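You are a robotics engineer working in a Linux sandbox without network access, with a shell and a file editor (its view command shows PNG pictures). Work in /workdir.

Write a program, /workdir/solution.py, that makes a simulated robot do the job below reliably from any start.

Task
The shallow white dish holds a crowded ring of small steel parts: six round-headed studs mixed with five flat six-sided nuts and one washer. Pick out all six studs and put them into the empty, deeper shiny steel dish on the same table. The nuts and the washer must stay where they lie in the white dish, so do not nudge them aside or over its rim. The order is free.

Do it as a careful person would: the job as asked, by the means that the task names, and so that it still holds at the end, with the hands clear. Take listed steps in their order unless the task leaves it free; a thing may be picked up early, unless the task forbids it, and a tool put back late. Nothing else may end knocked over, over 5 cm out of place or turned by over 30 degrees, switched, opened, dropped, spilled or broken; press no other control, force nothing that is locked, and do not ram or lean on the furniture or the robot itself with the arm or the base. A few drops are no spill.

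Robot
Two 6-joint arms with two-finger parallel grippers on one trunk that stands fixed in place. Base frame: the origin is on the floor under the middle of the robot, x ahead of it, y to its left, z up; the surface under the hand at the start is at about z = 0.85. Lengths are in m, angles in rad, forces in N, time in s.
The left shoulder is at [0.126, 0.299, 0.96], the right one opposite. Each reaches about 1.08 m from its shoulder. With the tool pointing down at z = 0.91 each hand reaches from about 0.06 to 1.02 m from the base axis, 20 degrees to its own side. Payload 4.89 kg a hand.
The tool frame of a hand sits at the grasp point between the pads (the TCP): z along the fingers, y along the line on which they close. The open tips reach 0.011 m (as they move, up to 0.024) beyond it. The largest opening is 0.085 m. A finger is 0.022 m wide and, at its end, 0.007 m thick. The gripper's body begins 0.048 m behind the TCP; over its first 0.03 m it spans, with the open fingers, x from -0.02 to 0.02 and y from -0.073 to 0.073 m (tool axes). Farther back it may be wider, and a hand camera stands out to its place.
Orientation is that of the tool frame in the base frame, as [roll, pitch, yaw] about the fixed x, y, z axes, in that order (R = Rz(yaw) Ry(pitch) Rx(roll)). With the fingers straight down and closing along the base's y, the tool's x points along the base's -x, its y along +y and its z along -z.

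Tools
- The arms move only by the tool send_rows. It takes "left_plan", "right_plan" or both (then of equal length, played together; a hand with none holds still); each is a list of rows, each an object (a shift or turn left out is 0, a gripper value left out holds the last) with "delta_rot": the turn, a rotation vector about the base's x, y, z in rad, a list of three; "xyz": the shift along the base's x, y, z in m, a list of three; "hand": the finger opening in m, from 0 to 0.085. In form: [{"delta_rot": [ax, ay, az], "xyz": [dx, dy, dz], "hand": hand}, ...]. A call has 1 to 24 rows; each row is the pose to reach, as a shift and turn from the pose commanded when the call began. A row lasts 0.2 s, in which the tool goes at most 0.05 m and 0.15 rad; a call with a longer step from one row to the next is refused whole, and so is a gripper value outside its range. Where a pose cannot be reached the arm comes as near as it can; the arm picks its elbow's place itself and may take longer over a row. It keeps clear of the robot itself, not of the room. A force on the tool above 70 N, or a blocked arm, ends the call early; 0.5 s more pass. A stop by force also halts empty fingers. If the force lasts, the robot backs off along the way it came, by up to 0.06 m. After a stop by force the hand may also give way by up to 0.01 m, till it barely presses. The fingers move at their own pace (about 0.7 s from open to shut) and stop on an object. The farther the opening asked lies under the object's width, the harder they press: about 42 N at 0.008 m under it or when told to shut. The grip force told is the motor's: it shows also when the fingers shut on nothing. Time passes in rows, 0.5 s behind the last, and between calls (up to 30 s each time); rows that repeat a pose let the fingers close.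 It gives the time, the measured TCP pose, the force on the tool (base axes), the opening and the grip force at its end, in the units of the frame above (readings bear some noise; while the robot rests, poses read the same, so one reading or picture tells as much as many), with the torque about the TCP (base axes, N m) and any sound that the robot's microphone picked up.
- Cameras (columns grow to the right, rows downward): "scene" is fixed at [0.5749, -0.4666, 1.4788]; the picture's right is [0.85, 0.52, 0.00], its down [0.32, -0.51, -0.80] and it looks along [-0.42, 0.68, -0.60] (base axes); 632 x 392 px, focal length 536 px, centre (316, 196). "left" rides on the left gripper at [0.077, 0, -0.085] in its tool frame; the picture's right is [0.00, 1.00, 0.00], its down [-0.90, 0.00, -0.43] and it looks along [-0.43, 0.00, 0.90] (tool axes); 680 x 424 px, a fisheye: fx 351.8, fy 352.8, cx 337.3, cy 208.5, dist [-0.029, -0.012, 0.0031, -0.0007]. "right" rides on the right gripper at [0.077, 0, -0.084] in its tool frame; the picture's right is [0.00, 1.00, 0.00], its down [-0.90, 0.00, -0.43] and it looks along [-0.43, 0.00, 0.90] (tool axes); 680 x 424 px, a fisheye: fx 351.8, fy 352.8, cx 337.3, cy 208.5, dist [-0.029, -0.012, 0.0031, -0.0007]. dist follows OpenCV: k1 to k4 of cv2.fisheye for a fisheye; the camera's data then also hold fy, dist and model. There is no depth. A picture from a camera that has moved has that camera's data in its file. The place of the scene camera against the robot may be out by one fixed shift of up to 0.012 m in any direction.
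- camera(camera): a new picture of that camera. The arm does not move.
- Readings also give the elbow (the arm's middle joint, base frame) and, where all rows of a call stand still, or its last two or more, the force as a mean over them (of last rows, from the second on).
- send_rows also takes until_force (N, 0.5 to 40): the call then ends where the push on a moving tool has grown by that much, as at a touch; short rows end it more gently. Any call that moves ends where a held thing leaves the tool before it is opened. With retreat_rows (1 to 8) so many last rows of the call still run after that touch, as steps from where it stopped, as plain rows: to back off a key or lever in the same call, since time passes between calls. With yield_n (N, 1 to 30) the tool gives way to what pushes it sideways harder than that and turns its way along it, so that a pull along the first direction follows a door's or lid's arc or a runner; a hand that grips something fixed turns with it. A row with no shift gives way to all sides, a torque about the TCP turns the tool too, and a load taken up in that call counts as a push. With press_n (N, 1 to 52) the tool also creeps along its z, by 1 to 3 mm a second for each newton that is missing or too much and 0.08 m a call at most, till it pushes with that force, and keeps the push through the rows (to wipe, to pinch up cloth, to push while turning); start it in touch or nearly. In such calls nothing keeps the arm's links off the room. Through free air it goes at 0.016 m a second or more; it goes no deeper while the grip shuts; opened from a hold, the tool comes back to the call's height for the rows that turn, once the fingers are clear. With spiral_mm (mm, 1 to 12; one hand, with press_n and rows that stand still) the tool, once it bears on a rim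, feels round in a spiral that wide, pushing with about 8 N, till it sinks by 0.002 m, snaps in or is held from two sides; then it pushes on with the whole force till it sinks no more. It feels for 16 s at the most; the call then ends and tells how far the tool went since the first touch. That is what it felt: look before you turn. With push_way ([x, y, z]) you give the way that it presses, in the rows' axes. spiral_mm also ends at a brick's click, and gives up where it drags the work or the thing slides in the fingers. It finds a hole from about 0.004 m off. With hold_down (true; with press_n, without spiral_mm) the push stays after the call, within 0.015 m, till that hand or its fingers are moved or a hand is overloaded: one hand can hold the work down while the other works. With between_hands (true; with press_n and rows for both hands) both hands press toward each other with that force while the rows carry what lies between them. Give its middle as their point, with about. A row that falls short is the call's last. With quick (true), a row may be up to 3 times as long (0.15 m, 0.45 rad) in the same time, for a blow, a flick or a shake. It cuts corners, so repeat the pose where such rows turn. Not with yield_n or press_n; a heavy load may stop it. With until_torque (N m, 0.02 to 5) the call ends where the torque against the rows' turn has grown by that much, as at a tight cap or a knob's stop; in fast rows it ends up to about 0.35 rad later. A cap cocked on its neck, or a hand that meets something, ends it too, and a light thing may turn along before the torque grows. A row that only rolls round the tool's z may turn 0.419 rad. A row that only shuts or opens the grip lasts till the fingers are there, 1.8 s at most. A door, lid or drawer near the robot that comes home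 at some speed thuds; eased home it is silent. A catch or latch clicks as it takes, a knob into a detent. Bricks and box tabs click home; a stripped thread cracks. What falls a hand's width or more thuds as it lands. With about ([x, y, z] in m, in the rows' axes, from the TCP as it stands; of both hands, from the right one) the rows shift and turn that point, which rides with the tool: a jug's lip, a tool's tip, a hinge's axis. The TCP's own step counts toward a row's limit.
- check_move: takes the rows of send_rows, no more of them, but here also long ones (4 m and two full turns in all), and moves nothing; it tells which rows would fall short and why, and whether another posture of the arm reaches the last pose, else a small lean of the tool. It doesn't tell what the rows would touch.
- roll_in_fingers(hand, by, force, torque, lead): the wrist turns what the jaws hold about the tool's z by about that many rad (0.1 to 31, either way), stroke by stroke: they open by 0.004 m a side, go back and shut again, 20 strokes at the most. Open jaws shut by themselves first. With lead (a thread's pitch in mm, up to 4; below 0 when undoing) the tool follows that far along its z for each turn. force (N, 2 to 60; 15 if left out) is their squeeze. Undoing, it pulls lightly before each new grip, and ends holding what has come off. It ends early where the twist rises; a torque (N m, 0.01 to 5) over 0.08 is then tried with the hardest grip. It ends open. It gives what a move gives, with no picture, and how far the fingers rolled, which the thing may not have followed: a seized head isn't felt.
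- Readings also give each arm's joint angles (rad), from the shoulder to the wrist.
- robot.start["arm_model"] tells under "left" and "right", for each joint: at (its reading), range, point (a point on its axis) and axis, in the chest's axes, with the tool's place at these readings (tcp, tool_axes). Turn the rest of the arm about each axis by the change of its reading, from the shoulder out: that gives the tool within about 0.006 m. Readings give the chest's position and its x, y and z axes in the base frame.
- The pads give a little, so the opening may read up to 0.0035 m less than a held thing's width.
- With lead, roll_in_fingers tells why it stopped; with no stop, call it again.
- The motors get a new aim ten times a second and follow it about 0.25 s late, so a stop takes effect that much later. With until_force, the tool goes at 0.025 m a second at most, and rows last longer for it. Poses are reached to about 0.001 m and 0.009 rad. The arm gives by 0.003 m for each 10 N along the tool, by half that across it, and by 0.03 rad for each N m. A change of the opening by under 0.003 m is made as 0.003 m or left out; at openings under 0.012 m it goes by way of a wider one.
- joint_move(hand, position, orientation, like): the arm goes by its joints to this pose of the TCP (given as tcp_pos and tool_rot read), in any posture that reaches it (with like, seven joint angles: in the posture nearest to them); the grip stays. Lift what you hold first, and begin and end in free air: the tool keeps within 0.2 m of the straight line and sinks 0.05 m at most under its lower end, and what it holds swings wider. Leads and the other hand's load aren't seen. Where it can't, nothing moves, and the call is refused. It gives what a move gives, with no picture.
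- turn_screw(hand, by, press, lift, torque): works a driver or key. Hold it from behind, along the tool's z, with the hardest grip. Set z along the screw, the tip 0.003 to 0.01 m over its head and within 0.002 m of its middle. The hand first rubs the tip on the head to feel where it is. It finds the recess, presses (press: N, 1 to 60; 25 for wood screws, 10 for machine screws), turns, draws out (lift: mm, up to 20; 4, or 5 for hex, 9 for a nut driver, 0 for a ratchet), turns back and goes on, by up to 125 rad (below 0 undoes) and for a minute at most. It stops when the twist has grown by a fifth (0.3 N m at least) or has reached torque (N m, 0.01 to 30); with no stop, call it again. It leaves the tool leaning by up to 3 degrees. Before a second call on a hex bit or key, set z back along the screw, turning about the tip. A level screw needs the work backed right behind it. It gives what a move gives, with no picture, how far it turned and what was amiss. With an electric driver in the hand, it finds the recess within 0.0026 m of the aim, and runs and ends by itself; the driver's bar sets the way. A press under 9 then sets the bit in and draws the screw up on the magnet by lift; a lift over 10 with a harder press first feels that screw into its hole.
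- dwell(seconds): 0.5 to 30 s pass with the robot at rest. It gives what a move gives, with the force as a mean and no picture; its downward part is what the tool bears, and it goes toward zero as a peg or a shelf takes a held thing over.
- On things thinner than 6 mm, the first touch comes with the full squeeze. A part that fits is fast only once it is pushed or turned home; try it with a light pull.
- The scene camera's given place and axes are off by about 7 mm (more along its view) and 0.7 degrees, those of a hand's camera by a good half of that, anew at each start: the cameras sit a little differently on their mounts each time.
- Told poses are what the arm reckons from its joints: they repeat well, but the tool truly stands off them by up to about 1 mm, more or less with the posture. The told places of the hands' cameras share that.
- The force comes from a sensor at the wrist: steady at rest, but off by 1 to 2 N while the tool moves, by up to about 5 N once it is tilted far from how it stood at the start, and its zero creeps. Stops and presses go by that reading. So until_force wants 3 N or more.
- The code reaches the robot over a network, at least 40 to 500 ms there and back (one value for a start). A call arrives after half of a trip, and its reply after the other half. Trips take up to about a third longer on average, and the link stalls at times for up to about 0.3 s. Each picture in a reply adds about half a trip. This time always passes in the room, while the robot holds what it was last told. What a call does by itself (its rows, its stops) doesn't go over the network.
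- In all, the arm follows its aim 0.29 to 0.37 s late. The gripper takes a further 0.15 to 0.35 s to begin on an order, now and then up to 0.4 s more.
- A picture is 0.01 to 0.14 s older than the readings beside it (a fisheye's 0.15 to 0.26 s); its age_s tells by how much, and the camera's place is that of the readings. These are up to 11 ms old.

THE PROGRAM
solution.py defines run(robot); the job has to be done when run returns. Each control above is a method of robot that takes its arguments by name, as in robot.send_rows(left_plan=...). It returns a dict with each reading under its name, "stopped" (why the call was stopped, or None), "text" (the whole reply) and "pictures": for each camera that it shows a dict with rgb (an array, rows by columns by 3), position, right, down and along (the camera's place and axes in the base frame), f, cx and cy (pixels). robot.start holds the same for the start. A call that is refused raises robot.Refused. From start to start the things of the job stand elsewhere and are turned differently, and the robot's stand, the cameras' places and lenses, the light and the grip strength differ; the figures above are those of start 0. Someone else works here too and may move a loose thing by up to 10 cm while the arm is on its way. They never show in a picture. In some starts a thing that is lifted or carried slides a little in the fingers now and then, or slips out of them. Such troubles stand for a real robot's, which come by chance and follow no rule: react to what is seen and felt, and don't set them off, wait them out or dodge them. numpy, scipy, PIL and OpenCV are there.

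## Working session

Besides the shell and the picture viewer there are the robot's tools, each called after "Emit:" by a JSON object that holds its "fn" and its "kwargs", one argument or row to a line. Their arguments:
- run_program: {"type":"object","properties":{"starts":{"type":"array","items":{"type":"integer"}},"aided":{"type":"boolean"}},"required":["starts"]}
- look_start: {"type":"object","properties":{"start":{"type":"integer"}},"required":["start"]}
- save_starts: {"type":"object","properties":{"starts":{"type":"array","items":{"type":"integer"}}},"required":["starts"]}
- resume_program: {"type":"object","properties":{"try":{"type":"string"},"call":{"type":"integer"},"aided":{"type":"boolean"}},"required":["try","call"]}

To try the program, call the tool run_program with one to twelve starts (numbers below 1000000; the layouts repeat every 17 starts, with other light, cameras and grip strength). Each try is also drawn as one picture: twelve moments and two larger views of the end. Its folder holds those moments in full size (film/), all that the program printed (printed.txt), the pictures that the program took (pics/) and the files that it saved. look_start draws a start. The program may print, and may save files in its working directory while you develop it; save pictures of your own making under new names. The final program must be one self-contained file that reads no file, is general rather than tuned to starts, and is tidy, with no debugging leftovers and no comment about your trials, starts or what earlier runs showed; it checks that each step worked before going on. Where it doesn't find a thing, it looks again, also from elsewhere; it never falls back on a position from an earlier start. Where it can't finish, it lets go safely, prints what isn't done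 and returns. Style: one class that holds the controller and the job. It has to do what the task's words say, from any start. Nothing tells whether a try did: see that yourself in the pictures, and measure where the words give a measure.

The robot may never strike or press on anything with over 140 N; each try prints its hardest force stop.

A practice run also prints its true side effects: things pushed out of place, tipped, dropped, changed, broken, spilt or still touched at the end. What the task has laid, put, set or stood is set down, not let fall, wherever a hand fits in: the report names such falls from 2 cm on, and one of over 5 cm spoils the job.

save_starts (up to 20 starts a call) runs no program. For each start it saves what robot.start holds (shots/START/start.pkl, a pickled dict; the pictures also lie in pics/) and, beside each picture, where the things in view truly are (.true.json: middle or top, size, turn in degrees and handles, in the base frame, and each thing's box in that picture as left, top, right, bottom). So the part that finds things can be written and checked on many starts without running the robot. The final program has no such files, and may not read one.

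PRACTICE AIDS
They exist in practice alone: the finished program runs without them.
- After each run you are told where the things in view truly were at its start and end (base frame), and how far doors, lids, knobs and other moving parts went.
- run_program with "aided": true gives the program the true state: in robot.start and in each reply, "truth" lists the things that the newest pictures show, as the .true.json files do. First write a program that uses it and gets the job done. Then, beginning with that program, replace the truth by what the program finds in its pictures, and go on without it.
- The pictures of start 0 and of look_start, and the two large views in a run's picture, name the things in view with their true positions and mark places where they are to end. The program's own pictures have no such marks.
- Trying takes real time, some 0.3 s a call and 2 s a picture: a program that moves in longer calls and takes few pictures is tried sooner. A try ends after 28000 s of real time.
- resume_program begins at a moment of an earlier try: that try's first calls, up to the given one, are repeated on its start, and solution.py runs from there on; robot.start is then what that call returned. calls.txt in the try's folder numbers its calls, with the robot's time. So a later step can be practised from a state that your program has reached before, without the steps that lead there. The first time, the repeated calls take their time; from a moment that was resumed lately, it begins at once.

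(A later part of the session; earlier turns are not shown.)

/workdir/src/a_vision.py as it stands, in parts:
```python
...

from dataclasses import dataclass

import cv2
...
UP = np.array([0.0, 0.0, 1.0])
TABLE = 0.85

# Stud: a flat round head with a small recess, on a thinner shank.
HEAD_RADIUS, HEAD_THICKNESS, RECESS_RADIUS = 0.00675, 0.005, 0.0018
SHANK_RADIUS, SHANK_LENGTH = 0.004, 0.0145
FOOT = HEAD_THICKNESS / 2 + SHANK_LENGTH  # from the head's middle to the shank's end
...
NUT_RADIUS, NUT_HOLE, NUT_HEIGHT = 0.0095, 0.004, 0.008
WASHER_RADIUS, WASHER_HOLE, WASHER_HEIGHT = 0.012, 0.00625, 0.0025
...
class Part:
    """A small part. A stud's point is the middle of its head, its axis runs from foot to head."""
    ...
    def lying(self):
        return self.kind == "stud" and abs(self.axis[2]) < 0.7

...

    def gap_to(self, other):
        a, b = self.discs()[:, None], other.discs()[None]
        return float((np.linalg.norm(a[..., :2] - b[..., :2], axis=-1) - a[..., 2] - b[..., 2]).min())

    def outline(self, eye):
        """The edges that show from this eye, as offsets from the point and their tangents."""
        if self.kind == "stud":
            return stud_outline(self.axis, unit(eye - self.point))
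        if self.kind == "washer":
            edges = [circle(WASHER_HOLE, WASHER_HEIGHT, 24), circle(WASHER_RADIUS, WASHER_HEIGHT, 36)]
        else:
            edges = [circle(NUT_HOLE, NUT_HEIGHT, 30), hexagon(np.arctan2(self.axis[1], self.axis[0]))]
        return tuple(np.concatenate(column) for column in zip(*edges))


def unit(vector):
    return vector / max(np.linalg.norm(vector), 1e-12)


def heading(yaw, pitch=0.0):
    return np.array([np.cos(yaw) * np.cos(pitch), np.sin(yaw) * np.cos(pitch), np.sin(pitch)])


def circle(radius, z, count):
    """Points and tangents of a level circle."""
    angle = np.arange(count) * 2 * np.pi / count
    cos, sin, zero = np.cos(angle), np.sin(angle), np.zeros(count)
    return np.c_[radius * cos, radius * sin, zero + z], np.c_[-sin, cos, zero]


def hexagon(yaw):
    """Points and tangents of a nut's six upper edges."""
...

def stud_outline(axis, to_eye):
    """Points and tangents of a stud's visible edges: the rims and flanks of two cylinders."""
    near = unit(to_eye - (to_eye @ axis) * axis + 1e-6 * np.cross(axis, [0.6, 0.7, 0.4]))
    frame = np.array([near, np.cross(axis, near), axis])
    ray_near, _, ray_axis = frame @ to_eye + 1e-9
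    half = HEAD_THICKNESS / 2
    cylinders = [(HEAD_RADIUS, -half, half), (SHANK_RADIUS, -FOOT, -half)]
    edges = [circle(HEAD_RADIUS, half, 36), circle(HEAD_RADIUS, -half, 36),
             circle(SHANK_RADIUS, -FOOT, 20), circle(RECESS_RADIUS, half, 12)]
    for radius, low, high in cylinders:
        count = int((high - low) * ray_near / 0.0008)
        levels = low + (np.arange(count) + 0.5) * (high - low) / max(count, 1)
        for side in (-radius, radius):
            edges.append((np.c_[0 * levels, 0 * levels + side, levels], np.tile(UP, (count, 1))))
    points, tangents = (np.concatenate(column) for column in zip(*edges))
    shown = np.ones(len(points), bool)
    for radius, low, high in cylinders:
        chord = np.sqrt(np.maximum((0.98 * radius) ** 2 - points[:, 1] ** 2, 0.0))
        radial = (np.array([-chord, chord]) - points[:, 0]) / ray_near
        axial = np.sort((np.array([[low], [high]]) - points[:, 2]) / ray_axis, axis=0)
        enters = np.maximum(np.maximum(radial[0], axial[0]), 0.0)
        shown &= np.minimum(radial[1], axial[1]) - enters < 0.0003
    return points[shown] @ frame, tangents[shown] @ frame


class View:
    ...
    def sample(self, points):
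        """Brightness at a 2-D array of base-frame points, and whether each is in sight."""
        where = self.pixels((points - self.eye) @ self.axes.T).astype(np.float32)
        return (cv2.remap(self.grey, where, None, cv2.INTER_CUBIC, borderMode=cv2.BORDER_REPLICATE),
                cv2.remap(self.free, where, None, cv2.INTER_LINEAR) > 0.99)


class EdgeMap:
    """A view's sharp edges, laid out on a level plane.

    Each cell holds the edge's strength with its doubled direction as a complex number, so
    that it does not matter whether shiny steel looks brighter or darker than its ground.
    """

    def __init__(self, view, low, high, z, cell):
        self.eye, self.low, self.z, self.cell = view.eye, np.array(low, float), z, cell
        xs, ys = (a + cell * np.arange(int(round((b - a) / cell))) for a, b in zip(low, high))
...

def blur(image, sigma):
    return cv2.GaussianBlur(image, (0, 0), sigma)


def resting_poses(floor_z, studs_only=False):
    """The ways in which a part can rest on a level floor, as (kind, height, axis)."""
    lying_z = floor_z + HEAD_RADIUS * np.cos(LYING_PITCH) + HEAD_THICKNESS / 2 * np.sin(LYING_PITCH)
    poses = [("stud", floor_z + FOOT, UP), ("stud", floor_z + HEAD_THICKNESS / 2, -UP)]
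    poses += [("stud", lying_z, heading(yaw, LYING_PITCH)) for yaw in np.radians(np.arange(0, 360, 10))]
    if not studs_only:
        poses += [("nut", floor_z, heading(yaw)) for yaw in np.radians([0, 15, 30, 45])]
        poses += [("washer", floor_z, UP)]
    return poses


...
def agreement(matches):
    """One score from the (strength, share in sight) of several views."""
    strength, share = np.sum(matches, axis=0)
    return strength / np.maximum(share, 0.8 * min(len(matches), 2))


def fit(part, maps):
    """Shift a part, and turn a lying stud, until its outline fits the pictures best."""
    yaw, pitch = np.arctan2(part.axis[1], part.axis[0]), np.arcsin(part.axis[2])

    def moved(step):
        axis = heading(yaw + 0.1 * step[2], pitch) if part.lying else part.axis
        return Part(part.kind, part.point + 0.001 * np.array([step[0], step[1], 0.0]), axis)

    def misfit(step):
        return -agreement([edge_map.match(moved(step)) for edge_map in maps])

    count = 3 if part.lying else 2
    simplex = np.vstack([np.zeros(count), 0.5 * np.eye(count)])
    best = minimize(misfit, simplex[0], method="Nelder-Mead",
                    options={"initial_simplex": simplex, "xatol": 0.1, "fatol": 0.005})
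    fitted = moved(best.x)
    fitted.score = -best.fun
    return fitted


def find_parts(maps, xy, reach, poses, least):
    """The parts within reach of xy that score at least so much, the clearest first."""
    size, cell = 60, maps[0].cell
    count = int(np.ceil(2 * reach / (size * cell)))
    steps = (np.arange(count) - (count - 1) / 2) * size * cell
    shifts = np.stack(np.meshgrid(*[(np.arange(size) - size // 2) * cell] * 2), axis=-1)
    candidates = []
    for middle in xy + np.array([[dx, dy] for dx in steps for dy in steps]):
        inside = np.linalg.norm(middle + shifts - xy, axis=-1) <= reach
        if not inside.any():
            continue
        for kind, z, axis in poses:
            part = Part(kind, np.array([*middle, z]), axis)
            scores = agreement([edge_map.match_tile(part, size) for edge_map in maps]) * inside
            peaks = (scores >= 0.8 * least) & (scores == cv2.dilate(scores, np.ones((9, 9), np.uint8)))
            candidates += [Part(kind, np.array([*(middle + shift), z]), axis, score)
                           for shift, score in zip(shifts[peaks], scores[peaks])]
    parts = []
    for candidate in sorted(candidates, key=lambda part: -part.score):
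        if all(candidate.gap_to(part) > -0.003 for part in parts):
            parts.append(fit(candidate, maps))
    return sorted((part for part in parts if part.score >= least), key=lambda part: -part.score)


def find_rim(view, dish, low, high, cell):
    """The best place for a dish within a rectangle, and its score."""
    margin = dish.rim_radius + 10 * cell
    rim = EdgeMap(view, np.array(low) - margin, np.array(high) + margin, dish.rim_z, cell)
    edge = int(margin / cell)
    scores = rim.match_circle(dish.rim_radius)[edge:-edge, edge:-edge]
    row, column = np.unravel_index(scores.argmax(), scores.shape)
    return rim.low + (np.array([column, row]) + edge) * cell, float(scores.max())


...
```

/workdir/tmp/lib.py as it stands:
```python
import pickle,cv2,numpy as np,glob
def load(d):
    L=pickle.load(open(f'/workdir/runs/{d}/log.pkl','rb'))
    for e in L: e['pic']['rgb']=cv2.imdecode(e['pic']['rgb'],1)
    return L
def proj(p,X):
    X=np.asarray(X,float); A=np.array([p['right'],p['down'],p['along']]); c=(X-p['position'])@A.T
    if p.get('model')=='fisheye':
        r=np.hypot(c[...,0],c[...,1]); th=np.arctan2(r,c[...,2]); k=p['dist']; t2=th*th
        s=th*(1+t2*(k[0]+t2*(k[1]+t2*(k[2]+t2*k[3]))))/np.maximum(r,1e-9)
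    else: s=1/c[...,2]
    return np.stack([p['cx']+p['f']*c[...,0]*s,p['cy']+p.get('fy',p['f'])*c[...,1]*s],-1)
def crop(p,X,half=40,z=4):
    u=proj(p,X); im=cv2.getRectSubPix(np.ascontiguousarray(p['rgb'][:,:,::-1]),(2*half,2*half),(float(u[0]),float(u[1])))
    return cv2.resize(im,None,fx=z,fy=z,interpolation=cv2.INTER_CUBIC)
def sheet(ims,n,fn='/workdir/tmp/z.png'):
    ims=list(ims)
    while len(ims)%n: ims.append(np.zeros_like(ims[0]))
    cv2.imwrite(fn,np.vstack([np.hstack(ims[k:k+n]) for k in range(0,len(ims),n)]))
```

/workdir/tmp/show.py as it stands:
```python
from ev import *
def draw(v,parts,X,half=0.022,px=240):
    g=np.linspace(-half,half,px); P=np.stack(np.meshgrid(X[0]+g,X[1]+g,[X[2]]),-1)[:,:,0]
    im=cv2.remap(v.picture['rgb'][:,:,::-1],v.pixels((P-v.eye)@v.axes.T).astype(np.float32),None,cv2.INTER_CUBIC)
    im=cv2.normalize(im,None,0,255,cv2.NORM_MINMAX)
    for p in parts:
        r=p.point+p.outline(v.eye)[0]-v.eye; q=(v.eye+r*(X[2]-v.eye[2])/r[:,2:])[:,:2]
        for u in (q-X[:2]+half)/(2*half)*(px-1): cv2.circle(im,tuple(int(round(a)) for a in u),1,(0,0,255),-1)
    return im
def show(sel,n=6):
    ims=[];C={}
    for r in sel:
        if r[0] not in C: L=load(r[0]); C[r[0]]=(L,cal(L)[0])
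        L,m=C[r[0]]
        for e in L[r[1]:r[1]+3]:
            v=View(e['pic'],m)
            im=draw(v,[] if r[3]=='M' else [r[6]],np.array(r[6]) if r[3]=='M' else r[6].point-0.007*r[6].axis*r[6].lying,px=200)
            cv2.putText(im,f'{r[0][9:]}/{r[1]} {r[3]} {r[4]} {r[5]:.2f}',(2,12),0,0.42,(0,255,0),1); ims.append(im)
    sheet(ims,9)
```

View /workdir/tmp/z.png

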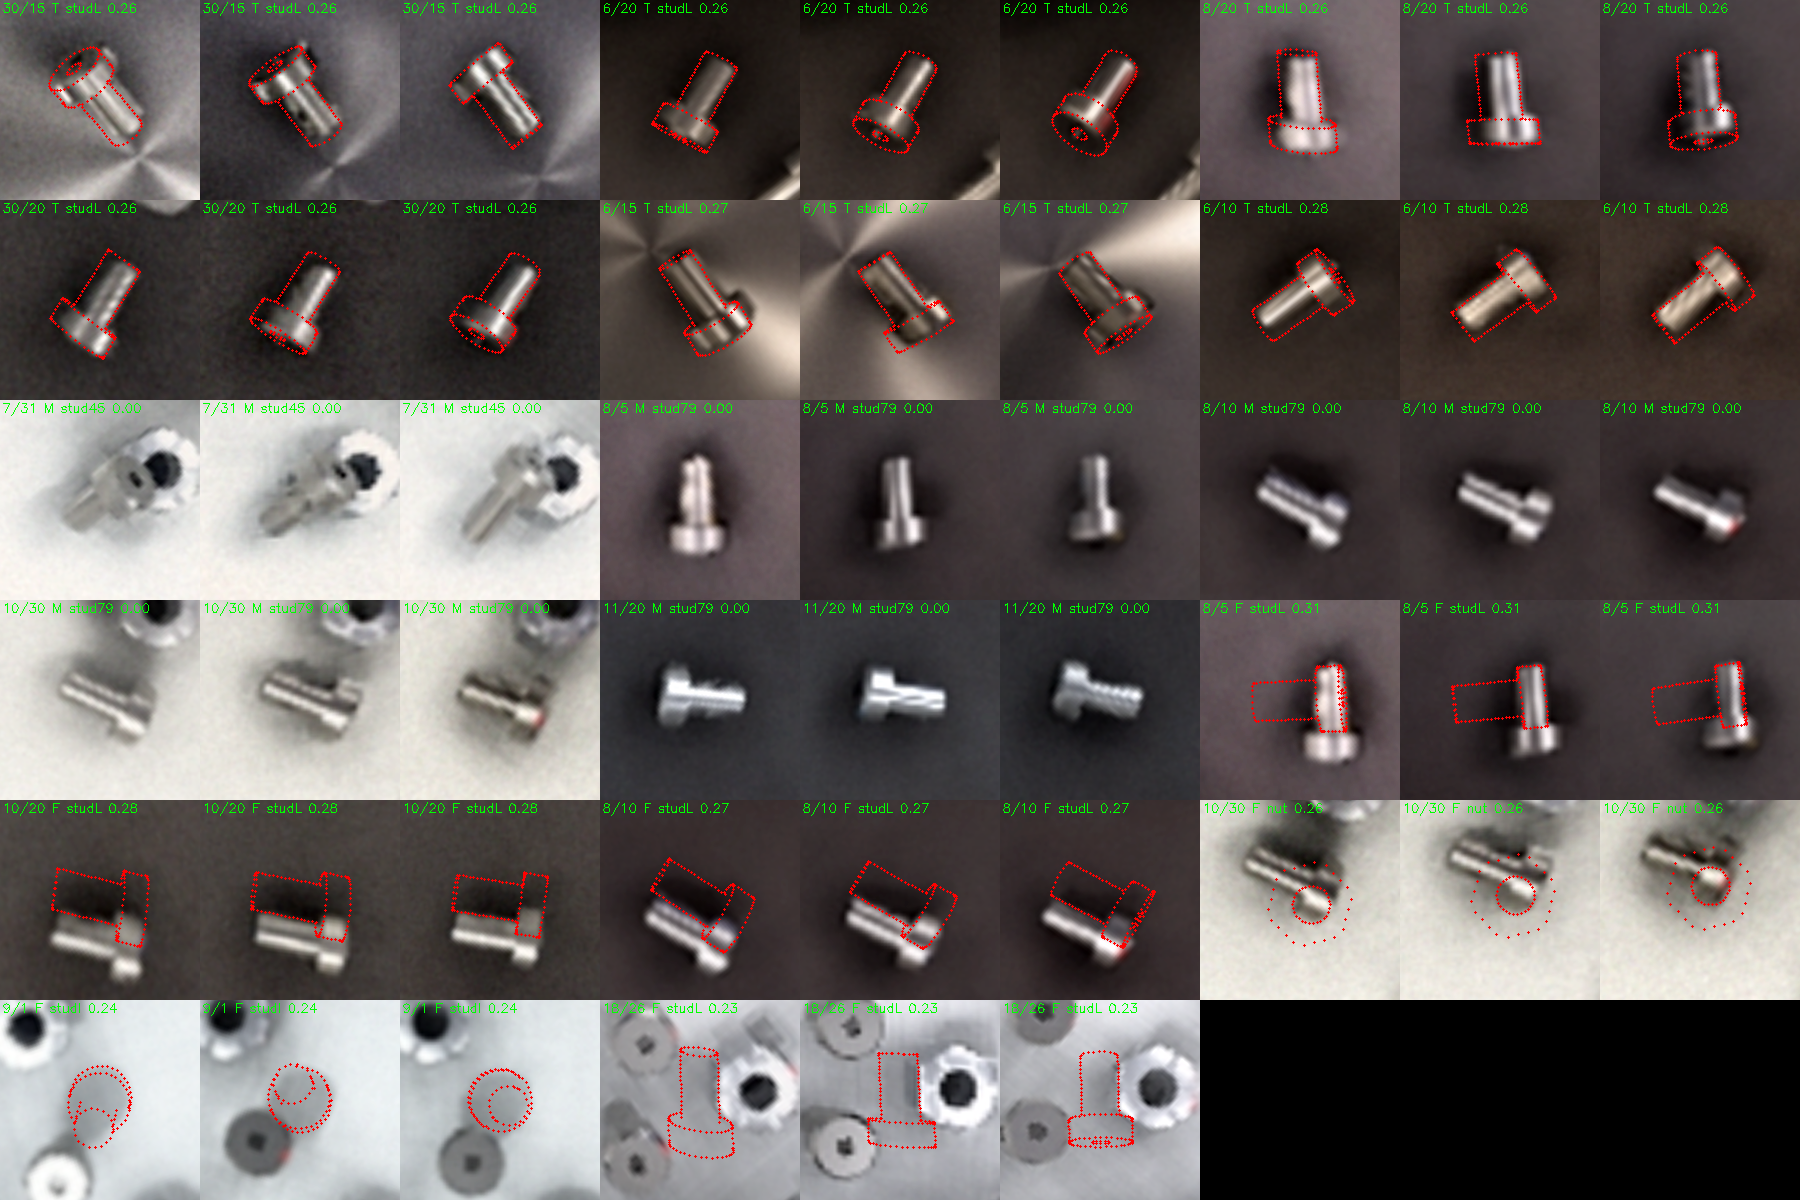

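```bash
cd /workdir
python3 - <<'E'
s=open('src/a_vision.py').read()
def rep(a,b):
    global s
    assert s.count(a)==1,a
    s=s.replace(a,b)
def block(a,b,new):
    global s
    i=s.index(a); j=s.index(b,i); s=s[:i]+new+s[j:]
rep("from dataclasses import dataclass\n","import heapq\nfrom dataclasses import dataclass\n")
rep("abs(self.axis[2]) < 0.7","abs(self.axis[2]) < 0.99")
block("    def gap_to(","def unit(",'''    def outline(self, eye):
        """The lines that show from this eye: offsets from the point, tangents, and which are sheen."""
        if self.kind == "stud":
            return stud_outline(self.axis, unit(eye - self.point), self.lying)
        if self.kind == "washer":
            edges = [circle(WASHER_HOLE, WASHER_HEIGHT, 24), circle(WASHER_RADIUS, WASHER_HEIGHT, 36)]
        else:
            edges = [circle(NUT_HOLE, NUT_HEIGHT, 30), hexagon(np.arctan2(self.axis[1], self.axis[0]))]
        points, tangents = (np.concatenate(column) for column in zip(*edges))
        return points, tangents, np.zeros(len(points), int)


''')
block("def stud_outline(","    shown = np.ones",'''def stud_outline(axis, to_eye, with_sheen):
    """A stud's visible lines: the rims and flanks of two cylinders, and the sheen along them."""
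    near = unit(to_eye - (to_eye @ axis) * axis + 1e-6)
    frame = np.array([near, np.cross(axis, near), axis])
    ray_near, _, ray_axis = frame @ to_eye + 1e-9
    half = HEAD_THICKNESS / 2
    cylinders = [(HEAD_RADIUS, -half, half), (SHANK_RADIUS, -FOOT, -half)]
    rims = [circle(HEAD_RADIUS, half, 36), circle(HEAD_RADIUS, -half, 36),
            circle(SHANK_RADIUS, -FOOT, 20), circle(RECESS_RADIUS, half, 12)]
    lines = [(points, tangents, np.zeros(len(points), int)) for points, tangents in rims]
    for radius, low, high in cylinders:
        count = int((high - low) * ray_near / STEP)
        levels = low + (np.arange(count) + 0.5) * (high - low) / max(count, 1)
        stripes = np.linspace(-0.75, 0.75, int(radius / SSTEP)) if with_sheen else []
        for side in (-1.0, 1.0, *stripes):
            points = np.c_[0 * levels + radius * np.sqrt(1 - side ** 2), 0 * levels + radius * side, levels]
            lines.append((points, np.tile(UP, (count, 1)), np.full(count, int(abs(side) < 1))))
    points, tangents, sheen = (np.concatenate(column) for column in zip(*lines))
''')
rep("    return points[shown] @ frame, tangents[shown] @ frame","    return points[shown] @ frame, tangents[shown] @ frame, sheen[shown]")
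rep("TABLE = 0.85\n","TABLE = 0.85\nimport os\nSTEP,SSTEP,SFLOOR,SGAIN,SIG,NOISE=map(float,os.environ.get('PAR','0.0012 0.001 0.02 1 0.8 4').split())\n")
block('''    """A view's sharp edges''',"def blur(",'''    """A view's lines, laid out on a level plane: one layer of sharp edges and one of sheen.

    Each cell holds a line's strength with its doubled direction as a complex number, so that
    it does not matter whether shiny steel looks brighter or darker than its ground.
    """

    def __init__(self, view, low, high, z, cell):
        self.eye, self.low, self.z, self.cell = view.eye, np.array(low, float), z, cell
        xs, ys = (a + cell * np.arange(int(round((b - a) / cell))) for a, b in zip(low, high))
        self.grey, seen = view.sample(np.stack(np.meshgrid(xs, ys, [z]), axis=-1)[:, :, 0])
        self.seen = cv2.erode(seen.astype(np.float32), np.ones((5, 5), np.uint8))
        dy, dx = np.gradient(blur(self.grey, SIG))
        energy = dx * dx + dy * dy
        noise = NOISE * np.median(energy[seen]) + 1e-5 if seen.any() else 1.0
        tensor = np.dstack([dx * dx - dy * dy, 2 * dx * dy]) * self.seen[..., None]
        edges = tensor / (blur(energy, 2.0) + noise)[..., None]
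        sheen = SGAIN * blur(tensor, 1.0) / (blur(energy, 1.0) + noise + SFLOOR ** 2)[..., None]
        layers = np.array([edges - blur(edges, 3.0), sheen])
        self.layers = ((layers[..., 0] + 1j * layers[..., 1]) * self.seen).astype(np.complex64)

    def trace(self, part):
        """Where a part's lines fall in this map, as (layer, row, column), and their weighted directions."""
        offsets, tangents, layer = part.outline(self.eye)
        rays = part.point + offsets - self.eye
        cells = ((self.eye + rays * (self.z - self.eye[2]) / rays[:, 2:])[:, :2] - self.low) / self.cell
        flat = tangents - rays * tangents[:, 2:] / rays[:, 2:]
        along = flat[:, 0] + 1j * flat[:, 1]
        length = np.minimum(np.abs(along), 1.0)
        return np.array([layer, cells[:, 1], cells[:, 0]]), -np.exp(-2j * np.angle(along)) * length / length.sum()

    def match(self, part):
        """The strength of the lines where a part would show them, and the share of them in sight."""
        where, directions = self.trace(part)
        return (float((map_coordinates(self.layers, where, order=1) @ directions).real),
                float(map_coordinates(self.seen, where[1:], order=1) @ np.abs(directions)))

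    def match_tile(self, part, size):
        """The same for a square of shifts around the part's place, by whole cells."""
        where, directions = self.trace(part)
        layer, row, column = np.rint(where).astype(int)
        row, column = (np.clip(a - size // 2, 0, b - size) for a, b in zip((row, column), self.seen.shape))
        lines = sliding_window_view(self.layers, (size, size), axis=(1, 2))[layer, row, column]
        seen = sliding_window_view(self.seen, (size, size))[row, column]
        return (np.einsum("i,ijk", directions.astype(np.complex64), lines).real,
                np.einsum("i,ijk", np.abs(directions).astype(np.float32), seen))

    def erase(self, part):
        """Take out the lines that a part accounts for."""
        rest = np.ones(self.seen.shape, np.uint8)
        for row, column in np.rint(self.trace(part)[0][1:]).T:
            cv2.circle(rest, (int(column), int(row)), 4, 0, -1)
        self.layers *= rest

    def match_circle(self, radius):
        """The edge strength along a circle round every cell."""
        cells = radius / self.cell
        x, y = np.meshgrid(*[np.arange(-int(cells) - 3, int(cells) + 4)] * 2)
        ring = np.exp(-0.5 * ((np.hypot(x, y) - cells) / 0.7) ** 2)
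        kernel = (ring / ring.sum() * np.exp(2j * np.arctan2(y, x))).astype(np.complex64)
        return sum(cv2.filter2D(take(self.layers[0]).copy(), -1, take(kernel).copy(), borderType=cv2.BORDER_CONSTANT)
                   for take in (np.real, np.imag))


''')
rep("np.arange(0, 360, 10)","np.arange(0, 360, 12)")
rep("    if not studs_only:\n","    if not studs_only:\n        poses += [(\"stud\", floor_z + 0.015, heading(yaw, np.pi / 4)) for yaw in np.radians(np.arange(0, 360, 20))]\n")
block('''    """Shift a part, and turn''',"def find_parts(",'''    """Shift a part, and turn and tip a lying stud, until it fits the pictures best."""
    yaw, pitch = np.arctan2(part.axis[1], part.axis[0]), np.arcsin(part.axis[2])
    count = 2 if not part.lying else 3 if len(maps) == 1 else 5

    def moved(step):
        x, y, turn, z, tip = np.r_[step, np.zeros(5 - count)]
        axis = heading(yaw + 0.1 * turn, pitch + 0.1 * tip) if part.lying else part.axis
        return Part(part.kind, part.point + 0.001 * np.array([x, y, z]), axis)

    def misfit(step):
        return 0.004 * np.sum(step[3:] ** 2) - agreement([edge_map.match(moved(step)) for edge_map in maps])

    simplex = np.vstack([np.zeros(count), 0.6 * np.eye(count)])
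    best = minimize(misfit, simplex[0], method="Nelder-Mead",
                    options={"initial_simplex": simplex, "xatol": 0.15, "fatol": 0.005})
    fitted = moved(best.x)
    fitted.score = -best.fun
    return fitted


''')
block("    candidates = []\n    for middle","def find_rim(",'''    queue = []
    for middle in xy + np.array([[dx, dy] for dx in steps for dy in steps]):
        inside = np.linalg.norm(middle + shifts - xy, axis=-1) <= reach
        for kind, z, axis in poses if inside.any() else []:
            part = Part(kind, np.array([*middle, z]), axis)
            scores = agreement([edge_map.match_tile(part, size) for edge_map in maps]) * inside
            peaks = (scores >= 0.85 * least) & (scores == cv2.dilate(scores, np.ones((9, 9), np.uint8)))
            for shift, score in zip(shifts[peaks], scores[peaks]):
                heapq.heappush(queue, (-score, len(queue), Part(kind, np.array([*(middle + shift), z]), axis)))
    parts = []
    while queue:
        _, number, candidate = heapq.heappop(queue)
        score = agreement([edge_map.match(candidate) for edge_map in maps])
        if score < 0.85 * least:
            continue
        if queue and score < -queue[0][0]:
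            heapq.heappush(queue, (-score, number, candidate))
            continue
        part = fit(candidate, maps)
        if part.score >= least:
            parts.append(part)
            for edge_map in maps:
                edge_map.erase(part)
    return parts


''')
open('src/a_vision.py','w').write(s)
E
cd tmp; sed -i 's/,0.15)$/,0.18)/' ev.py; export OMP_NUM_THREADS=1 OPENBLAS_NUM_THREADS=1; time python3 ev.py
```

```text
white T studU 75 [0.41 0.41 0.41 0.42] med 0.6
white T studL 12 [0.31 0.36 0.44 0.45] med 0.47
white T nut 120 [0.57 0.62 0.63 0.63] med 0.81
white T washer 22 [0.22 0.24 0.27 0.32] med 0.46
white F studL 82 [0.35 0.33 0.3  0.3 ]
white F studI 7 [0.27 0.24 0.22 0.21]
white F nut 1 [0.22]
table T studU 15 [0.5  0.52 0.56 0.58] med 0.62
table T studL 17 [0.28 0.31 0.37 0.4 ] med 0.43
table F studL 10 [0.29 0.25 0.24 0.22]
steel T studU 5 [0.31 0.32 0.34 0.36] med 0.34
steel T studL 2 [0.42 0.43] med 0.43
steel F studL 1 [0.19]
miss [('start7', 31, 'white', 'stud45'), ('start7', 31, 'white', 'washer0'), ('start8', 1, 'white', 'washer0')]
real	4m15.153s
user	8m12.612s
sys	0m1.447s
```

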